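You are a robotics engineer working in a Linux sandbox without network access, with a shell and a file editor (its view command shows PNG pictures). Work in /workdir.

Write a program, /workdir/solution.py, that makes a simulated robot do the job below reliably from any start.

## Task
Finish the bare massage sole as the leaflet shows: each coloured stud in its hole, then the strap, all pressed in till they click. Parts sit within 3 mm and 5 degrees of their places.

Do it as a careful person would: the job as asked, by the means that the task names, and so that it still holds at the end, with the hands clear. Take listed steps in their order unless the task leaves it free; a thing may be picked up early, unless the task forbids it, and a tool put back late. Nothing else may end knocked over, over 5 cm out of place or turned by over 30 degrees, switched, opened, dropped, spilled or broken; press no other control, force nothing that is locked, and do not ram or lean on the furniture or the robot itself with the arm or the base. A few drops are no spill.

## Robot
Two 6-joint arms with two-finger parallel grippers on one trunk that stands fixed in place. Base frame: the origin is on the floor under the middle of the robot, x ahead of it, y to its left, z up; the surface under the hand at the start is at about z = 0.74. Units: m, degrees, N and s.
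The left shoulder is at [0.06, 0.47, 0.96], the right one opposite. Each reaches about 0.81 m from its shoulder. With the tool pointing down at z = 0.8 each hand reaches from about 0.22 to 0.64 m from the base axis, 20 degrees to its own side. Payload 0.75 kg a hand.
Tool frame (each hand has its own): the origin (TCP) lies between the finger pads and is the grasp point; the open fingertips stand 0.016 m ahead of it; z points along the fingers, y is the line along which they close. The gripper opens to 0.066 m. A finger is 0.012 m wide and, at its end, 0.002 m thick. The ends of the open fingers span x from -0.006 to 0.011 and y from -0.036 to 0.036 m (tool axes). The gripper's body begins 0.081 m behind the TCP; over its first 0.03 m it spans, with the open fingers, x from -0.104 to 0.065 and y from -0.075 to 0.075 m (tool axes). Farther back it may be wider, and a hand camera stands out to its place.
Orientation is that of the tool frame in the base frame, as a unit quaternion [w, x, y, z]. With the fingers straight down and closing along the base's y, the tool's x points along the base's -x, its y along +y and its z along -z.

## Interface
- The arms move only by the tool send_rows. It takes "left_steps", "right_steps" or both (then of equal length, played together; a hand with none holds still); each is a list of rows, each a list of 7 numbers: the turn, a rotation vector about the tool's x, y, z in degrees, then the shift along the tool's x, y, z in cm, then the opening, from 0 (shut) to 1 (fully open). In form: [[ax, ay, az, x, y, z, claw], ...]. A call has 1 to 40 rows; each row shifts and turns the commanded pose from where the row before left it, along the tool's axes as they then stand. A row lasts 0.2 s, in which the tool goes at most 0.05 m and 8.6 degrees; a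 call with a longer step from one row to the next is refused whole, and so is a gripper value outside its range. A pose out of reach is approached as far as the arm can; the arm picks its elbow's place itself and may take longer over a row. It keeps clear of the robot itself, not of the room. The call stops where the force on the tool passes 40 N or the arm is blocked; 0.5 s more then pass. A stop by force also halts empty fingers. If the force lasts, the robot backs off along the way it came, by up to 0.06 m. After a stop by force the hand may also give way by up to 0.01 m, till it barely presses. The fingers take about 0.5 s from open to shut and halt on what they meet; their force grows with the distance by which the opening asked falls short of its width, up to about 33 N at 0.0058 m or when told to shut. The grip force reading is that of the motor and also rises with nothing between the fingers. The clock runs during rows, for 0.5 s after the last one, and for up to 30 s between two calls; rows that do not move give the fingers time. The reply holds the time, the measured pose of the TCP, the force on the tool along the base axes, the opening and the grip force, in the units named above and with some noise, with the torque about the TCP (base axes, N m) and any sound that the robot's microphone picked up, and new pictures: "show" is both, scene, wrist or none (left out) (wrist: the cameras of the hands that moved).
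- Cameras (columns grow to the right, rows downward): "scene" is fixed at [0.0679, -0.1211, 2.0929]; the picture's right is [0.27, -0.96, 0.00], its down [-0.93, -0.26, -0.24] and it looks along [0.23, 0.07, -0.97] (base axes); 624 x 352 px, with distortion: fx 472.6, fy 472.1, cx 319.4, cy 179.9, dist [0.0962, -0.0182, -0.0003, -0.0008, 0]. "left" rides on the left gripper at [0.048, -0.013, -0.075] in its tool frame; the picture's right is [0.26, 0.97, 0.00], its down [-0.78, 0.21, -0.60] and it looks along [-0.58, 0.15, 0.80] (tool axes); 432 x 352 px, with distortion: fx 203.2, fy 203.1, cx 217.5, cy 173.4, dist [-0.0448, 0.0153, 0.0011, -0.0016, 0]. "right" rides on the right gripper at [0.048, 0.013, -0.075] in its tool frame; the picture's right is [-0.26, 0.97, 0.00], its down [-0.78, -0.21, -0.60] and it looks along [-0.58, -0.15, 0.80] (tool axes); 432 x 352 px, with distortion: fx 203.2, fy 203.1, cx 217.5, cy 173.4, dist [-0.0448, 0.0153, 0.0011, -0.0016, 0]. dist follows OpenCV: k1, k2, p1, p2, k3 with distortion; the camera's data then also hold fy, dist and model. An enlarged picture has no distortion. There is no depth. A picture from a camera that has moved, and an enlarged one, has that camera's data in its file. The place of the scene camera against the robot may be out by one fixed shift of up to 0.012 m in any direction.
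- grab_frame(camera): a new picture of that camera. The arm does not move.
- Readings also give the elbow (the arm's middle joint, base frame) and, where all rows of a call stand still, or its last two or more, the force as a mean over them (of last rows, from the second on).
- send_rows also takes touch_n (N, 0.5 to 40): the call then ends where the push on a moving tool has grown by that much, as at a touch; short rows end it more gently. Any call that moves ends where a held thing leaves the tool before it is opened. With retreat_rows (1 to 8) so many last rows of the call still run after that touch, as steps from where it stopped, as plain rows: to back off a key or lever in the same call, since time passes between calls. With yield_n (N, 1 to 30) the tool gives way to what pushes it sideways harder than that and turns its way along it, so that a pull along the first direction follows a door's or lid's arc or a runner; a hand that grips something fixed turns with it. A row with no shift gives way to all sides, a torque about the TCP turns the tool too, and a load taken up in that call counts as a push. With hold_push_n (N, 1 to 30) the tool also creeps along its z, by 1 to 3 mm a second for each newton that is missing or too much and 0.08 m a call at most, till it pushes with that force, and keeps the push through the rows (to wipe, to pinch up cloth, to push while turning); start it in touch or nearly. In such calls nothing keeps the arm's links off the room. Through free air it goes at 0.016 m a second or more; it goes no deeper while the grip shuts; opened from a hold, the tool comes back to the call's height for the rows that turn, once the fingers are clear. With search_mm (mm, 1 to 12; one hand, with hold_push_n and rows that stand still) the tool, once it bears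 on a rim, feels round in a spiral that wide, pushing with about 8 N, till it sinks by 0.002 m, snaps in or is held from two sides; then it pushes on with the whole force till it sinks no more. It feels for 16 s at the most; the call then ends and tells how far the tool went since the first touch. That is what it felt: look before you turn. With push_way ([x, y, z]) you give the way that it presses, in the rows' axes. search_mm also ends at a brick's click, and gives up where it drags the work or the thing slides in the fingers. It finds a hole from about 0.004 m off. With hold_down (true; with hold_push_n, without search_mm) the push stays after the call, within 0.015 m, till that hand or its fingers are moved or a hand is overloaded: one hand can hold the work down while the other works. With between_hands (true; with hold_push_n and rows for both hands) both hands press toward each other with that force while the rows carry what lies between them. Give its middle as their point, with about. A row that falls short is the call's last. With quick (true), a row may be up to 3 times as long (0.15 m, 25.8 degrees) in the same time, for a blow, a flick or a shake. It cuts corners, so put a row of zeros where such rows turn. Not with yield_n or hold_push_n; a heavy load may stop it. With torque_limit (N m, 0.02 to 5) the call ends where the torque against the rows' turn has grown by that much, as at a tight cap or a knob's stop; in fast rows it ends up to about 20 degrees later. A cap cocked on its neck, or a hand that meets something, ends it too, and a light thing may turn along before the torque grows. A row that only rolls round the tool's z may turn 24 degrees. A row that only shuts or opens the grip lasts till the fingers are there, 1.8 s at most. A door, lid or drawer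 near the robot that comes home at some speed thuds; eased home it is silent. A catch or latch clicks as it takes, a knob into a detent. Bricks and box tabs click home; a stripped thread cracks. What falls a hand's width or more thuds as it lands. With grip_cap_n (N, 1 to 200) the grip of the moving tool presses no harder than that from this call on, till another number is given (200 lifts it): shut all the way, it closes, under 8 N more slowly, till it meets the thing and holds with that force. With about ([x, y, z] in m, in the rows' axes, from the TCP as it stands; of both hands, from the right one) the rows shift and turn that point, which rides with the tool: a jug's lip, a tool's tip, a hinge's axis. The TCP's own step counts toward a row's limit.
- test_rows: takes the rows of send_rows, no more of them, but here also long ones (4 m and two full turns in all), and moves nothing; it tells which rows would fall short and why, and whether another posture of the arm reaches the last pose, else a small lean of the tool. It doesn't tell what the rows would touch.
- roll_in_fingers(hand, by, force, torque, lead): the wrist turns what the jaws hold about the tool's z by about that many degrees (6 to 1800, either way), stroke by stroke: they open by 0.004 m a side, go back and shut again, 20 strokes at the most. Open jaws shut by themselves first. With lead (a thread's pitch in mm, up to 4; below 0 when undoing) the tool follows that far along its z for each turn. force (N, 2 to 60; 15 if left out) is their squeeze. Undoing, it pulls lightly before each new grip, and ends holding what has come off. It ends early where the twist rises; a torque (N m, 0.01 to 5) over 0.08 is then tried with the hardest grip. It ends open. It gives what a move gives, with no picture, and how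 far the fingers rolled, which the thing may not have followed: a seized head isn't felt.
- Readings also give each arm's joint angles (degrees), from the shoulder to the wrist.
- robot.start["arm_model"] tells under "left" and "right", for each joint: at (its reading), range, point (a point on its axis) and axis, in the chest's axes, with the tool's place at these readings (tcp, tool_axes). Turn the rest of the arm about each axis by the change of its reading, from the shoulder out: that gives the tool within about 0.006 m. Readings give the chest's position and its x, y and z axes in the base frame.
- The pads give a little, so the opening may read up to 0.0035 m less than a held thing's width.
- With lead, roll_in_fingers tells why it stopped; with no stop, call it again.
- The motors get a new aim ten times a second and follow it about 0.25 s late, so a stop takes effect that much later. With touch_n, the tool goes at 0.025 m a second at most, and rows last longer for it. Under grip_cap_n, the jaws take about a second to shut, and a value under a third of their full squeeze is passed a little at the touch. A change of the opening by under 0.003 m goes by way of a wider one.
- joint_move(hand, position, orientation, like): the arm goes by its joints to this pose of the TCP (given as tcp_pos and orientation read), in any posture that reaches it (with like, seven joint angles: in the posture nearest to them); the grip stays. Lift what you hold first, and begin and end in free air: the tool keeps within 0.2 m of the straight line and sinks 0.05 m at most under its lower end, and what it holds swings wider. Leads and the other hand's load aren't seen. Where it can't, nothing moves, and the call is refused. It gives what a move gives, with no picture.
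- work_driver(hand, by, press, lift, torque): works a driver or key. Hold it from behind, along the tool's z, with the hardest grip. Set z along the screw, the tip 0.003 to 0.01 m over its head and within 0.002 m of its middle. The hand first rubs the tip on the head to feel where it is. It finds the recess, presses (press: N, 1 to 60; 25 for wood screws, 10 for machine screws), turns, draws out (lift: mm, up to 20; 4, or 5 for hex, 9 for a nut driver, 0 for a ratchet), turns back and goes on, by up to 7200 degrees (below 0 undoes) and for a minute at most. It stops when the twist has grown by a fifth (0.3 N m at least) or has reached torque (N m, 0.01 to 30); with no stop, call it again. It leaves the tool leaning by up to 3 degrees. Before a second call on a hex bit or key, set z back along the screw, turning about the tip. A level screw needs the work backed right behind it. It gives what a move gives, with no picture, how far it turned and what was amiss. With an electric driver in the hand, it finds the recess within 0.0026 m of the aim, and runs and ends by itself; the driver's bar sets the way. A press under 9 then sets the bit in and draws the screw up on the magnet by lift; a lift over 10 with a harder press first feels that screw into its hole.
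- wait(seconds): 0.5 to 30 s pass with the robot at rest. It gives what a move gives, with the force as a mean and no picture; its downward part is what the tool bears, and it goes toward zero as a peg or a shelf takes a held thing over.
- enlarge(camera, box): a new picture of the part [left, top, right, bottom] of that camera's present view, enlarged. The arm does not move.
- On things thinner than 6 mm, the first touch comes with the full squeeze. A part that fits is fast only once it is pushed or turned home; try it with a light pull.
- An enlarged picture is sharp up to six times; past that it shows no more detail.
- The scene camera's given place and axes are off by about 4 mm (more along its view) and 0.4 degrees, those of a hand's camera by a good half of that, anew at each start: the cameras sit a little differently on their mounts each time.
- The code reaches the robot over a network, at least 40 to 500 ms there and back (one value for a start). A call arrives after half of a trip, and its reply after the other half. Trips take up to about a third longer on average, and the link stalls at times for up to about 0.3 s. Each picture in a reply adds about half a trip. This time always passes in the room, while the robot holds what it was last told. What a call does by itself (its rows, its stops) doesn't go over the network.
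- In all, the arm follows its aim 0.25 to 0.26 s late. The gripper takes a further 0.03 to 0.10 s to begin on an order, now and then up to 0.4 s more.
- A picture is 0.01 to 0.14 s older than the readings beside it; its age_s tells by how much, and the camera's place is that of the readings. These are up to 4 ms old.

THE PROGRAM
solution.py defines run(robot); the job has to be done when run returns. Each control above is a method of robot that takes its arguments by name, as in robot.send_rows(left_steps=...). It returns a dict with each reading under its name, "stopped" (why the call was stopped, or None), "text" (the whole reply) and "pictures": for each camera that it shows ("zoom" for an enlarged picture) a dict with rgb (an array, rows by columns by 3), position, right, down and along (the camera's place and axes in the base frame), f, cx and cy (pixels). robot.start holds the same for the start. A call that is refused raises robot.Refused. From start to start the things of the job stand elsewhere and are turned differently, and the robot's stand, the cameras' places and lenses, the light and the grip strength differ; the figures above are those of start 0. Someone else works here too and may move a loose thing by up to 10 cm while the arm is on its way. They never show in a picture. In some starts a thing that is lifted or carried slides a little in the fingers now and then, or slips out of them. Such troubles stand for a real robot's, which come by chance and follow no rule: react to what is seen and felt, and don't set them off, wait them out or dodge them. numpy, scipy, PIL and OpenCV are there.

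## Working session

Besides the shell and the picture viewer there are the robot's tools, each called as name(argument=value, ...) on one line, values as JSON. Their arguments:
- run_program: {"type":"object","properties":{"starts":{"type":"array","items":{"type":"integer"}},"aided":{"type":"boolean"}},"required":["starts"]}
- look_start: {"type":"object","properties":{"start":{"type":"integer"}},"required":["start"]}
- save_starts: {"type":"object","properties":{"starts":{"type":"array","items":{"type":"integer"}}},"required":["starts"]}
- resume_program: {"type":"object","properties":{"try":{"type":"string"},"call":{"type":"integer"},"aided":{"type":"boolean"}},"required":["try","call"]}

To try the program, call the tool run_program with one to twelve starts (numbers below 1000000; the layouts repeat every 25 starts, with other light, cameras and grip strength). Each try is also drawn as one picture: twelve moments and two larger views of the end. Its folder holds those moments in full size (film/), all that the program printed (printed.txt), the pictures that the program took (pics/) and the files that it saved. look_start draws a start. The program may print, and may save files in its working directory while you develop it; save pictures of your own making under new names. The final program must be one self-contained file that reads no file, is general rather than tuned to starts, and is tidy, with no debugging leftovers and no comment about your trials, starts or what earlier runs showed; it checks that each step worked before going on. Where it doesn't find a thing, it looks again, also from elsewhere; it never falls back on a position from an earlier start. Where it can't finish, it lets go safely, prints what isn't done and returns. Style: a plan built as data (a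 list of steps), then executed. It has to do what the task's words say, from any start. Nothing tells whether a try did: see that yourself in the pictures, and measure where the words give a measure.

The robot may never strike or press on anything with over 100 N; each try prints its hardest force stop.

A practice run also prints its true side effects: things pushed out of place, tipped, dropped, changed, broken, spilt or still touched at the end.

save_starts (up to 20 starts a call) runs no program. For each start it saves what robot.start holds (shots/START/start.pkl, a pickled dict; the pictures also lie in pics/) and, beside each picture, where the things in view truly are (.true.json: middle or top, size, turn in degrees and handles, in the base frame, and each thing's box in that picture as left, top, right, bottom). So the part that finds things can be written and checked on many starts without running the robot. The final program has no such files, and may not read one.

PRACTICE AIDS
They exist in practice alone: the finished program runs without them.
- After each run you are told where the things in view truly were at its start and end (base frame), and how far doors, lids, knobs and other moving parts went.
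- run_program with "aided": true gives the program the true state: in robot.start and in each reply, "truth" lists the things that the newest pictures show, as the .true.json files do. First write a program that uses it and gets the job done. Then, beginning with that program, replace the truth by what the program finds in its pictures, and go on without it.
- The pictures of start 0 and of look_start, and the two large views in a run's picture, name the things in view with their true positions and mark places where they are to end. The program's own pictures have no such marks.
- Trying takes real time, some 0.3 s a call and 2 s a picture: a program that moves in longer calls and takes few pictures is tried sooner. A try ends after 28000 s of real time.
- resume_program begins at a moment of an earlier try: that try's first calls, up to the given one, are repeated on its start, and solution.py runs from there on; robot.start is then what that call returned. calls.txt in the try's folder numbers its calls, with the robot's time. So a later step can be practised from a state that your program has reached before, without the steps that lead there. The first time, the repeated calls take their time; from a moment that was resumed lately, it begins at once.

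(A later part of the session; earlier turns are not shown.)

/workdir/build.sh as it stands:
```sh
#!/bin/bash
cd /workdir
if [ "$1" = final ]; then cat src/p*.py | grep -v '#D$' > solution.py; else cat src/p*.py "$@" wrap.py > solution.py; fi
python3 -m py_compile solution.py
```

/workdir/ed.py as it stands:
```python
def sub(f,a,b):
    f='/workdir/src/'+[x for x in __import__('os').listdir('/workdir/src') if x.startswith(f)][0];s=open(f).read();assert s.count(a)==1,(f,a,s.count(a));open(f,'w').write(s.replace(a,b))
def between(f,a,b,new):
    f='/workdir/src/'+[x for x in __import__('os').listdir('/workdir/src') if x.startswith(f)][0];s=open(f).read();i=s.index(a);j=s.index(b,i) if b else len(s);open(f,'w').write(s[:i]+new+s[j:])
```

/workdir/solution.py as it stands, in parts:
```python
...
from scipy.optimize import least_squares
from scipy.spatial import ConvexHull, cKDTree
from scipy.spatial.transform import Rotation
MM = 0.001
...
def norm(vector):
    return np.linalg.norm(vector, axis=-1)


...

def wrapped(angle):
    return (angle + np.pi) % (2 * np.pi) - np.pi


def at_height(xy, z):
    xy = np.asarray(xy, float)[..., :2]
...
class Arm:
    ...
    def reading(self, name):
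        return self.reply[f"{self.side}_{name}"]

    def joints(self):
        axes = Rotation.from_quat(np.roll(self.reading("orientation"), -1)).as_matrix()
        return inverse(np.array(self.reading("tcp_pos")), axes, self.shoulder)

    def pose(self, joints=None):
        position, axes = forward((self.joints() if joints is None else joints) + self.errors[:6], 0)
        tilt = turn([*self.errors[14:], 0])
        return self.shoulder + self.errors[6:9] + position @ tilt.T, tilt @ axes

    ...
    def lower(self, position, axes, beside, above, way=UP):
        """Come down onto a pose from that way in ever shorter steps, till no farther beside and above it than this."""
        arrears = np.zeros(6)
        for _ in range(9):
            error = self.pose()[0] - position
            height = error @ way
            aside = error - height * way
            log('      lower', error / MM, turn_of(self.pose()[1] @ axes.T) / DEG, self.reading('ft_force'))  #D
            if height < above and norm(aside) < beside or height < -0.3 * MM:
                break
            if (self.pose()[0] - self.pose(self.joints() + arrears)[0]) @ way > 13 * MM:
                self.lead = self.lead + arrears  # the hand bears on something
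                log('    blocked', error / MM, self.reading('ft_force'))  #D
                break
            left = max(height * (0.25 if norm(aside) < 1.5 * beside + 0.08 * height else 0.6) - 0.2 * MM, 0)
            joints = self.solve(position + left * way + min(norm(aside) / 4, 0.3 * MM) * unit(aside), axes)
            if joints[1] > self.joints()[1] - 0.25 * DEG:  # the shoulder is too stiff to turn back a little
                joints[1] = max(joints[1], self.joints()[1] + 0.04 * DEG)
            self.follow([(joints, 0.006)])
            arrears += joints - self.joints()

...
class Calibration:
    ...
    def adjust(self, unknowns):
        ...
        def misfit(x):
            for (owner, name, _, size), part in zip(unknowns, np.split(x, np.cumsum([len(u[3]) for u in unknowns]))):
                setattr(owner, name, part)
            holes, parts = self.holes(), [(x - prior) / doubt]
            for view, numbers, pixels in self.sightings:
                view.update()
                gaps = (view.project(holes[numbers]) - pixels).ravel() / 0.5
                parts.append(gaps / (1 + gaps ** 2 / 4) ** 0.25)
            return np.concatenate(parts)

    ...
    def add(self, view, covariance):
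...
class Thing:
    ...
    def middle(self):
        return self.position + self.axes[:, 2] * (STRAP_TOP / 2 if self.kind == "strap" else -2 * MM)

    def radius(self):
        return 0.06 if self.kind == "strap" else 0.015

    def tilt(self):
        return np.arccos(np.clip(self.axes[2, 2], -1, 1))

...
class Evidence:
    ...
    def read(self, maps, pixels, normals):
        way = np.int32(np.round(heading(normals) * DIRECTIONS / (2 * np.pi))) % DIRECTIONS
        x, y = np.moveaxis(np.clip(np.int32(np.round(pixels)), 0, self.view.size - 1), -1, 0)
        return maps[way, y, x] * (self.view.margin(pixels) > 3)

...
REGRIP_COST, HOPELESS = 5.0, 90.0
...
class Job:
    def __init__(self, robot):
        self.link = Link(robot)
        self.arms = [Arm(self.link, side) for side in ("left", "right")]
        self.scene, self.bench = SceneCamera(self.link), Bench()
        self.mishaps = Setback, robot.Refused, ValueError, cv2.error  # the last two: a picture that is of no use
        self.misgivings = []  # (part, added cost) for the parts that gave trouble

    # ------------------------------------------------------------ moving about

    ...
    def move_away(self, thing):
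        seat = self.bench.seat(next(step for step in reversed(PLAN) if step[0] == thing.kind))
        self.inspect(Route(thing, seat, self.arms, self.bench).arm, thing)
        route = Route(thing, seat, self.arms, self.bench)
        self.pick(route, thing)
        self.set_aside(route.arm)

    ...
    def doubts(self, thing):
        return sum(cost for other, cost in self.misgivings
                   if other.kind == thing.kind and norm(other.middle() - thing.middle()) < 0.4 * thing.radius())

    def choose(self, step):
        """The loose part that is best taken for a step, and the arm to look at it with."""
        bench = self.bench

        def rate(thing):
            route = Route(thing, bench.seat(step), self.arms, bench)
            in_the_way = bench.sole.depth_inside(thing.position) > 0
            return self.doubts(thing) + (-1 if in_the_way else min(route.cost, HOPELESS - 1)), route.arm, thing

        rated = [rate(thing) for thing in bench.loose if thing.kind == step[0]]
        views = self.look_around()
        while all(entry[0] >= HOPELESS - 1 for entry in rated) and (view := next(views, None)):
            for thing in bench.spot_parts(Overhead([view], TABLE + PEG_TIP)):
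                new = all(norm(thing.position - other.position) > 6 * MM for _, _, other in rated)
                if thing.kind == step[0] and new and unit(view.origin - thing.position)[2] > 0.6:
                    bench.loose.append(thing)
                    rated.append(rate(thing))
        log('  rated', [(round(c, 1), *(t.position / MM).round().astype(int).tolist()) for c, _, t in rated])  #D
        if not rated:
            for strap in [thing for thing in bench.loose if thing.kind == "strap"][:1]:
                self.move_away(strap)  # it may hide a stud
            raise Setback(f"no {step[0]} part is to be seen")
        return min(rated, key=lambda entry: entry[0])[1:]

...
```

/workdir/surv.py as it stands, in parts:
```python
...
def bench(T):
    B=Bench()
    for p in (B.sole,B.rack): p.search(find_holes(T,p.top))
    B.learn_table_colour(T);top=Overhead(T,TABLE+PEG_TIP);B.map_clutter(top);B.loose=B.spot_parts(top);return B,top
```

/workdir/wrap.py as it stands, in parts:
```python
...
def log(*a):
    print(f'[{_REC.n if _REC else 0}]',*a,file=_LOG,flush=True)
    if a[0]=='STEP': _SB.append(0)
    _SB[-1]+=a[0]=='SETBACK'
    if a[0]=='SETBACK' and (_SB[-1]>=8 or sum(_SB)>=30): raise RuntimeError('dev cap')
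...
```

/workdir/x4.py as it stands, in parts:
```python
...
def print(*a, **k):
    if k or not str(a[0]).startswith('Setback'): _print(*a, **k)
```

```bash
cd /workdir && sed -n 640,700p runs/034_start324/log.txt | cut -c1-200
```

```text
[523] SETBACK test drop
[525]     risen [-1.3 -2.  -0.1] [-0.7, -1.7, -9.9]
[525]     carry right [  60. -220.  980.] level 0.78 q [ 88.  -17.6 124.8  -0.6  75.8  -0.3]
[532]     search 12.5 of 12
[532]     search 16.5 of 16
[532]     straps [(4596, 0.93, 570.0, 20.0, 740.0)]
[532] survey [ 440.7 -143.2   -0.8] [402.9  31.1   0.3] [('strap', 570, 20, 740), ('yellow', 369, -198, 754)]
[532]   rated [(np.float64(4.5), 369, -198, 754)]
[532]     carry right [ 318.2 -208.9  800.7] level 0.83 q [ 46.7  18.6 120.5  -8.8  37.2  43.1]
[534]     carry right [ 378.2 -225.5  817. ] level 0.82 q [ 29.1  22.9 109.9  21.4  48.4 -91.9]
[536]   inspect yellow [ 370.8 -197.9  749.7] tilt 90.5 az 56.8 like [0.61, 0.7] | true-fit [ 0.6 -0.  -0.7] tilt 90 yaw -34.0
[536]   route 60.6 right lean 13 to False [358.    9.5 762.9] 90
[536]     carry right [ 372.9 -197.8  789.1] level 0.81 q [ 34.7  27.1 108.8  17.4  42.1 -32.7]
[538]   hover yellow [ 370.5 -198.   749.8] tilt 90.5 az 56.8 like [0.71] | true-fit [ 0.8  0.1 -0.8] tilt 90 yaw -34.0
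[538]     shift [-0.2 -0.1  0.1]
[538]       lower [ 4.2  0.1 29.4] [ 0.1 -0.5 -0.4] [2.9, 0.7, 6.4]
[539]       lower [ 2.7  1.4 16.3] [ 0.5 -0.4  0.3] [2.2, -2.7, 24.6]
[540]       TEXT stopped in row 5 (right hand): the force on the tool passed its limit at 56 N (the readings are from after the stop); the commanded pose is now the measured one
[540] SETBACK stopped in row 5 (right hand): the force on the tool passed its limit at 56 N (the readings are from after the stop); the commanded pose is now the measured one
[542]     risen [ 0.2 -0.7 -0.1] [1.0, 2.3, -9.3]
[542]     carry right [  60. -220.  980.] level 0.78 q [ 88.  -17.6 124.8  -0.6  75.8  -0.3]
[549]     search 12.5 of 12
[549]     search 16.5 of 16
[549]     straps [(4593, 0.93, 570.0, 18.0, 740.0)]
[549] survey [ 440.9 -142.9   -1. ] [402.9  31.1   0.3] [('strap', 570, 18, 740), ('yellow', 369, -198, 754)]
[549]   rated [(np.float64(14.2), 369, -198, 754)]
[549]     carry right [ 318.2 -208.8  800.7] level 0.83 q [ 46.7  18.7 120.5  -8.8  37.2  43.1]
[551]     carry right [ 378.2 -225.5  817. ] level 0.82 q [ 29.1  22.9 109.9  21.4  48.4 -91.9]
[553]   inspect yellow [ 370.7 -197.9  749.7] tilt 90.9 az 56.8 like [0.63, 0.71] | true-fit [ 0.7  0.  -0.8] tilt 90 yaw -34.0
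[553]   route 61.2 right lean 35 to False [355.3   8.8 762.9] 90
[553]     carry right [ 366.8 -206.   785.2] level 0.82 q [ 29.5  22.8 128.8  88.4  23.   74.3]
[555]   hover yellow [ 371.  -198.3  749.9] tilt 91.0 az 56.7 like [0.74] | true-fit [ 0.3  0.3 -0.9] tilt 90 yaw -34.0
[555]     shift [ 0.3 -0.3  0.1]
[555]       lower [ 4.1  0.6 27.8] [ 0.1 -0.6 -0.1] [3.2, 1.2, 5.2]
[556]       lower [ 2.6  0.7 15.2] [ 0.6 -0.5  0.4] [-6.5, -8.0, 21.7]
[557]       TEXT stopped in row 4 (right hand): the force on the tool passed its limit at 40 N (the readings are from after the stop); the commanded pose is now the measured one
[557] SETBACK stopped in row 4 (right hand): the force on the tool passed its limit at 40 N (the readings are from after the stop); the commanded pose is now the measured one
[559]     risen [-2.6 -1.6  0.6] [11.6, 5.4, -10.9]
[559]     carry right [  60. -220.  980.] level 0.78 q [ 88.  -17.6 124.8  -0.6  75.8  -0.3]
[566]     search 12.5 of 12
[566]     search 16.5 of 16
[566]     straps [(4599, 0.93, 570.0, 18.0, 740.0)]
[566] survey [ 442.3 -140.7   -1.4] [402.9  31.    0.3] [('strap', 570, 18, 740), ('yellow', 369, -198, 754)]
[566]   rated [(np.float64(21.1), 369, -198, 754)]
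[566]     carry right [ 318.2 -208.5  800.7] level 0.83 q [ 46.7  18.7 120.4  -8.8  37.2  43.2]
[568]     carry right [ 378.2 -225.1  817. ] level 0.82 q [ 29.2  22.9 109.8  21.3  48.4 -91.9]
[570]   inspect yellow [ 370.9 -198.   749.6] tilt 90.8 az 57.0 like [0.61, 0.69] | true-fit [ 0.5  0.1 -0.7] tilt 90 yaw -34.0
[570]   route 32.4 right lean 38 to False [355.3   8.8 762.9] 90
[570]     carry right [ 364.2 -204.2  784.8] level 0.84 q [  43.    21.4  134.6 -152.9   15.9  -46.6]
[572]   hover yellow [ 370.2 -198.2  749.7] tilt 90.8 az 56.9 like [0.7] | true-fit [ 1.1  0.3 -0.8] tilt 90 yaw -34.0
[572]     shift [-0.6 -0.3  0.1]
[572]       lower [ 2.3  0.3 27.4] [-0.2  0.1  0. ] [2.6, 1.3, 6.6]
[573]       lower [-1.2 -0.2  7.7] [-0.2 -0.   0. ] [2.5, 0.1, 7.8]
[574]       lower [-0.2  0.2  1.7] [0.1 0.1 0.2] [-8.6, -5.6, 11.1]
[575]       lower [0.5 0.3 1.6] [ 0.2 -0.   0.1] [-9.4, -8.0, 13.2]
[576]       lower [0.8 0.5 1.6] [-0.2 -0.3 -0.3] [-10.4, -10.6, 13.6]
[577]       lower [1.3 0.6 1.6] [ 0.3 -0.1 -0.2] [-3.3, -1.2, 14.5]
[578]       lower [1.4 0.4 1.5] [ 0.4 -0.2 -0.1] [-3.8, -2.4, 12.8]
[579]       lower [1.3 0.7 1.5] [ 0.1 -0.4  0.1] [-8.1, -10.5, 17.0]
[580]       lower [1.2 0.6 1.5] [ 0.2 -0.2 -0. ] [1.1, 1.0, 16.5]
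[582]     closed [-0.7  0.  -0. ] w 0.0166 25.6
```

```bash
cd /workdir && cat > /tmp/l.py <<'E'
import re,glob,numpy as np
rows=[]
for f in glob.glob('runs/0(29|30|34)*/log.txt') or glob.glob('runs/029*/log.txt')+glob.glob('runs/030*/log.txt')+glob.glob('runs/034*/log.txt'):
    prev=None
    for l in open(f):
        m=re.match(r'\[(\d+)\] +lower (.*)',l)
        if not m:
            if 'TEXT' not in l: prev=None
            continue
        v=[np.array([float(x) for x in s.replace(',',' ').split()]) for s in re.findall(r'\[([^\]]*)\]',m[2])]
        rows.append((f,int(m[1]),prev is None,v[0],v[2],None if prev is None else v[2]-prev[2]));prev=v
fz=np.array([r[4][2] for r in rows]);print(len(fz),np.percentile(fz,[0,1,5,25,50,75,95,99,99.7,100]))
for r in rows:
    if r[4][2]>15: print(r)
E
python3 /tmp/l.py | head -70
```

```text
4284 [-9.4    -6.151   2.8     4.2     4.9     5.6     7.1    11.117  16.5302
 28.7   ]
('runs/029_start128/log.txt', 230, False, array([0.2, 2.9, 6.6]), array([-3.5,  3.6, 16.2]), array([ 7. , 10.3,  3.4]))
('runs/029_start128/log.txt', 498, False, array([-2.7, -2.7, -1.3]), array([ 14.1, -15. ,  16.7]), array([ 9. , -9.9, 12. ]))
('runs/030_start301/log.txt', 85, False, array([ 1.4, -0.6,  2.2]), array([-4.7, 10.2, 15.1]), array([ 3.2, -2.9,  0.8]))
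('runs/030_start301/log.txt', 86, False, array([ 1.3, -0.5,  2.1]), array([ 2.6,  6. , 17. ]), array([ 7.3, -4.2,  1.9]))
('runs/030_start301/log.txt', 87, False, array([ 1.7, -0.7,  2.1]), array([-8.8, 18.2, 20.8]), array([-11.4,  12.2,   3.8]))
('runs/030_start301/log.txt', 88, False, array([ 1.7, -1. ,  2. ]), array([ 6.3,  4.6, 19. ]), array([ 15.1, -13.6,  -1.8]))
('runs/030_start301/log.txt', 89, False, array([ 1.5, -0.9,  2. ]), array([ 1.4,  6. , 21.6]), array([-4.9,  1.4,  2.6]))
('runs/030_start302/log.txt', 454, False, array([ 0.8, -1.1,  2.3]), array([ 1.2,  1.5, 19.3]), array([ 9.2, -7.4,  4.5]))
('runs/030_start302/log.txt', 455, False, array([ 1.2, -1.1,  2.5]), array([-13.6,  11.7,  22.8]), array([-14.8,  10.2,   3.5]))
('runs/030_start302/log.txt', 456, False, array([ 1.2, -1.1,  2.3]), array([-5.3,  7.7, 24.5]), array([ 8.3, -4. ,  1.7]))
('runs/030_start302/log.txt', 457, False, array([ 1. , -1. ,  2.2]), array([-3.4,  6. , 26.2]), array([ 1.9, -1.7,  1.7]))
('runs/030_start302/log.txt', 458, False, array([ 1.2, -1. ,  2.2]), array([-1.3,  4.3, 28.7]), array([ 2.1, -1.7,  2.5]))
('runs/034_start307/log.txt', 388, False, array([1.2, 1.3, 3.3]), array([-4. , -5.2, 16.4]), array([ -6.9, -15.7,   2.5]))
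('runs/034_start324/log.txt', 539, False, array([ 2.7,  1.4, 16.3]), array([ 2.2, -2.7, 24.6]), array([-0.7, -3.4, 18.2]))
('runs/034_start324/log.txt', 556, False, array([ 2.6,  0.7, 15.2]), array([-6.5, -8. , 21.7]), array([-9.7, -9.2, 16.5]))
('runs/034_start324/log.txt', 579, False, array([1.3, 0.7, 1.5]), array([ -8.1, -10.5,  17. ]), array([-4.3, -8.1,  4.2]))
('runs/034_start324/log.txt', 580, False, array([1.2, 0.6, 1.5]), array([ 1.1,  1. , 16.5]), array([ 9.2, 11.5, -0.5]))
```

```bash
cd /workdir && cp -r src src_034 && cat > /tmp/e.py <<'E'
from ed import *
sub('p1','''        arrears = np.zeros(6)
        for _ in range(9):''','''        arrears, idle_force = np.zeros(6), max(self.reading("ft_force")[2], 6)
        for _ in range(9):''')
sub('p1','''            if (self.pose()[0] - self.pose(self.joints() + arrears)[0]) @ way > 13 * MM:
''','''            held_back = (self.pose()[0] - self.pose(self.joints() + arrears)[0]) @ way
            if held_back > 13 * MM or self.reading("ft_force")[2] > idle_force + 12:
''')
sub('p8','''        self.misgivings = []  # (part, added cost) for the parts that gave trouble
''','''        self.misgivings = []  # (part, added cost) for the parts that gave trouble
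        self.sought = set()  # the steps whose stud has been looked for under the strap
''')
sub('p8','''        if not rated:
            for strap in [thing for thing in bench.loose if thing.kind == "strap"][:1]:
                self.move_away(strap)  # it may hide a stud
            raise''','''        if all(self.doubts(thing) >= 3 * HOPELESS for _, _, thing in rated):
            for strap in [thing for thing in bench.loose if thing.kind == "strap" and step not in self.sought][:1]:
                self.move_away(strap)
                self.sought.add(step)
            raise''')
E
python3 -c "exec(open('/tmp/e.py').read())"; ./build.sh final; awk 'length>120 {print FILENAME": "FNR": "$0}' solution.py; wc solution.py
```

```text
solution.py: 663:             i, j = np.unravel_index(np.argmin(misfit - np.log(np.linalg.det(sure))[:, None] + 99 * (misfit > 12)), misfit.shape)
solution.py: 1587:             gaps = [norm((other.middle() - pose.middle())[:2]) - other.radius() - pose.radius() for pose in (seat, thing)]
 1713 10201 85960 solution.py
```

```bash
cd /workdir && cat > /tmp/e.py <<'E'
from ed import *
sub('p3','''            i, j = np.unravel_index(np.argmin(misfit - np.log(np.linalg.det(sure))[:, None] + 99 * (misfit > 12)), misfit.shape)
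''','''            surprise = misfit - np.log(np.linalg.det(sure))[:, None] + 99 * (misfit > 12)
            i, j = np.unravel_index(surprise.argmin(), misfit.shape)
''')
sub('p8','''            gaps = [norm((other.middle() - pose.middle())[:2]) - other.radius() - pose.radius() for pose in (seat, thing)]
''','''            gaps = other.gap_to(seat), other.gap_to(thing)
''')
sub('p4','''    def tilt(self):''','''    def gap_to(self, other):
        return norm((other.middle() - self.middle())[:2]) - other.radius() - self.radius()

    def tilt(self):''')
E
python3 -c "exec(open('/tmp/e.py').read())"; ./build.sh final; awk 'length>120' solution.py; cat > /tmp/u.py <<'E'
import ast,collections,re
s=open('solution.py').read();t=ast.parse(s)
defs=set();uses=collections.Counter()
for n in ast.walk(t):
    if isinstance(n,(ast.FunctionDef,ast.ClassDef)): defs.add(n.name)
    elif isinstance(n,ast.Name):
        if isinstance(n.ctx,ast.Store): defs.add(n.id)
        else: uses[n.id]+=1
    elif isinstance(n,ast.Attribute):
        if isinstance(n.ctx,ast.Store): defs.add(n.attr)
        else: uses[n.attr]+=1
print('unused',[d for d in defs if not uses[d]])
import builtins
args={a.arg for n in ast.walk(t) if isinstance(n,ast.arguments) for a in n.args+[x for x in (n.vararg,n.kwarg) if x]}
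imps={a.asname or a.name for n in ast.walk(t) if isinstance(n,(ast.Import,ast.ImportFrom)) for a in n.names}
print('undefined',{n.id for n in ast.walk(t) if isinstance(n,ast.Name) and n.id not in defs|args|imps and not hasattr(builtins,n.id)})
print('unused imports',[i for i in imps if not uses[i]])
for f in ast.walk(t):
    if isinstance(f,ast.FunctionDef):
        loads={n.id for n in ast.walk(f) if isinstance(n,ast.Name) and isinstance(n.ctx,ast.Load)}
        st={n.id for n in ast.walk(f) if isinstance(n,ast.Name) and isinstance(n.ctx,ast.Store)}|{a.arg for a in f.args.args}
        if st-loads-{'_','self'}: print(f.name,st-loads-{'_','self'})
print([k for k in re.findall(r'^    "(\w+)": \(\(',s,re.M) if s.count('"'+k+'"')<2])
E
python3 /tmp/u.py; grep -n "#" solution.py | cut -c1-170
```

```text
unused ['wrapped', '__init__', '_']
undefined {'mishap'}
unused imports ['ConvexHull']
adjust {'size'}
misfit {'size'}
[]
17:# The leaflet's steps. Places are in mm from the sole's middle, toward the toe and to the left.
35:LYING_SPOTS = np.array([(-46, 23), (-46, -23), (0, -23)]) * MM  # between the rack's holes
42:# ---------------------------------------------------------------- geometry
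89:# ---------------------------------------------------------------- arms
94:STIFFNESS = np.array([43, 265, 227, 10, 37, 10])  # of the joints, in N m a radian
95:TREMOR = np.array([0.02, 0.03, 0.08, 0.08, 0.09, 0.12]) * DEG  # of the motors' aim; it shakes the joints along
96:# Sections of a finger in the tool frame, in mm: z, x from, x to, thickness.
98:# Hand camera, rail, second camera and wrist as boxes in the tool frame, in mm.
167:        # Six joint offsets, shift of the shoulder, shift of the camera, tilt of the camera, tilt of the shoulder.
170:        self.lead = np.zeros(6)  # how far each joint's command is ahead of its reading
173:        self.held = None  # the part in the fingers, in the tool frame
174:        self.grip_width = 0.0  # of the part that the fingers are at
233:            self.held = None  # it belongs to the sole now
285:                self.lead = self.lead + arrears  # the hand bears on something
289:            if joints[1] > self.joints()[1] - 0.25 * DEG:  # the shoulder is too stiff to turn back a little
377:# ---------------------------------------------------------------- pictures
379:# Ranges of hue, saturation and lightness.
455:# The part of the table that is mapped, in cells of 1 mm: rows along x, columns along y.
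538:# ---------------------------------------------------------------- holes and calibration
738:# ---------------------------------------------------------------- studs and strap
740:PEG_TIP, HEAD_FOOT, HEAD_TOP = 14.5 * MM, 4.5 * MM, 9.5 * MM  # from a stud's origin, the middle of its head's side
741:STRAP_PEG, STRAP_TOP, STRAP_WIDTH = 8 * MM, 64.8 * MM, 43.6 * MM  # its origin lies between its pegs' tips
742:PINCH_WIDTH = 5 * MM  # of its curved band between the flat pads
828:# ---------------------------------------------------------------- fitting a part to pictures
996:# ---------------------------------------------------------------- the bench
998:STAND_FRONT, STAND_TOP = 0.18, 0.835  # the plate that the robot stands on
1168:# ---------------------------------------------------------------- choosing grips and routes
1170:FINGERTIP = np.array([3.1, 0, 15.7]) * MM  # the middle of the fingers' ends
1186:            # The fingers' ends stay above the head's underside, so that the stud can be pushed home.
1194:        # From end to end, for a stud that lies too close beside something.
1206:        # One finger inside and one outside the band, coming in over its edge.
1297:# ---------------------------------------------------------------- the job
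1299:# Views of the holes for calibration: share of the way from rack to sole, mm ahead, yaw and lean of the hand.
1302:# Where in the tool frame a stud can be looked at, in mm.
1312:        self.mishaps = Setback, robot.Refused, ValueError, cv2.error  # the last two: a picture that is of no use
1313:        self.misgivings = []  # (part, added cost) for the parts that gave trouble
1314:        self.sought = set()  # the steps whose stud has been looked for under the strap
1316:    # ------------------------------------------------------------ moving about
1348:    # ------------------------------------------------------------ looking
1485:    # ------------------------------------------------------------ handling
1491:        arm.failed_grips.append((route.position, route.axes))  # till it has worked
1616:    # ------------------------------------------------------------ steps
```

```bash
cd /workdir && cat > /tmp/e.py <<'E'
from ed import *
sub('p0','''def wrapped(angle):
    return (angle + np.pi) % (2 * np.pi) - np.pi


''','')
sub('p0','import ConvexHull, cKDTree','import cKDTree')
sub('p3','for (owner, name, _, size), part in','for (owner, name, _, _), part in')
E
python3 -c "exec(open('/tmp/e.py').read())"; ./build.sh final; python3 /tmp/u.py; cp solution.py final_035.py; grep -n "log(\|dump(\|report(" solution.py; tail -22 solution.py
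```

```text
unused ['_', '__init__']
undefined {'mishap'}
unused imports []
[]
659:            surprise = misfit - np.log(np.linalg.det(sure))[:, None] + 99 * (misfit > 12)
                    return None
        return "it is in its place, but was not heard to click and stay"


def run(robot):
    job = Job(robot)
    *studs, strap = PLAN
    amiss = dict.fromkeys(PLAN, "it was not begun")
    for arm in job.arms:
        job.attempt(arm.learn_friction)
    if any(job.attempt(job.calibrate) for _ in range(3)):
        for step in studs * 2:
            if step not in job.bench.fitted:
                amiss[step] = job.complete(step)
        if len(job.bench.fitted) == len(studs):
            amiss[strap] = job.complete(strap)
    any(job.attempt(job.withdraw) for _ in range(3))
    for (kind, place), fault in amiss.items():
        if fault:
            print(f"Not done: the {kind} part at {place} mm from the sole's middle; {fault}.")
    if not any(amiss.values()):
        print("All twelve studs and the strap have clicked home.")
```

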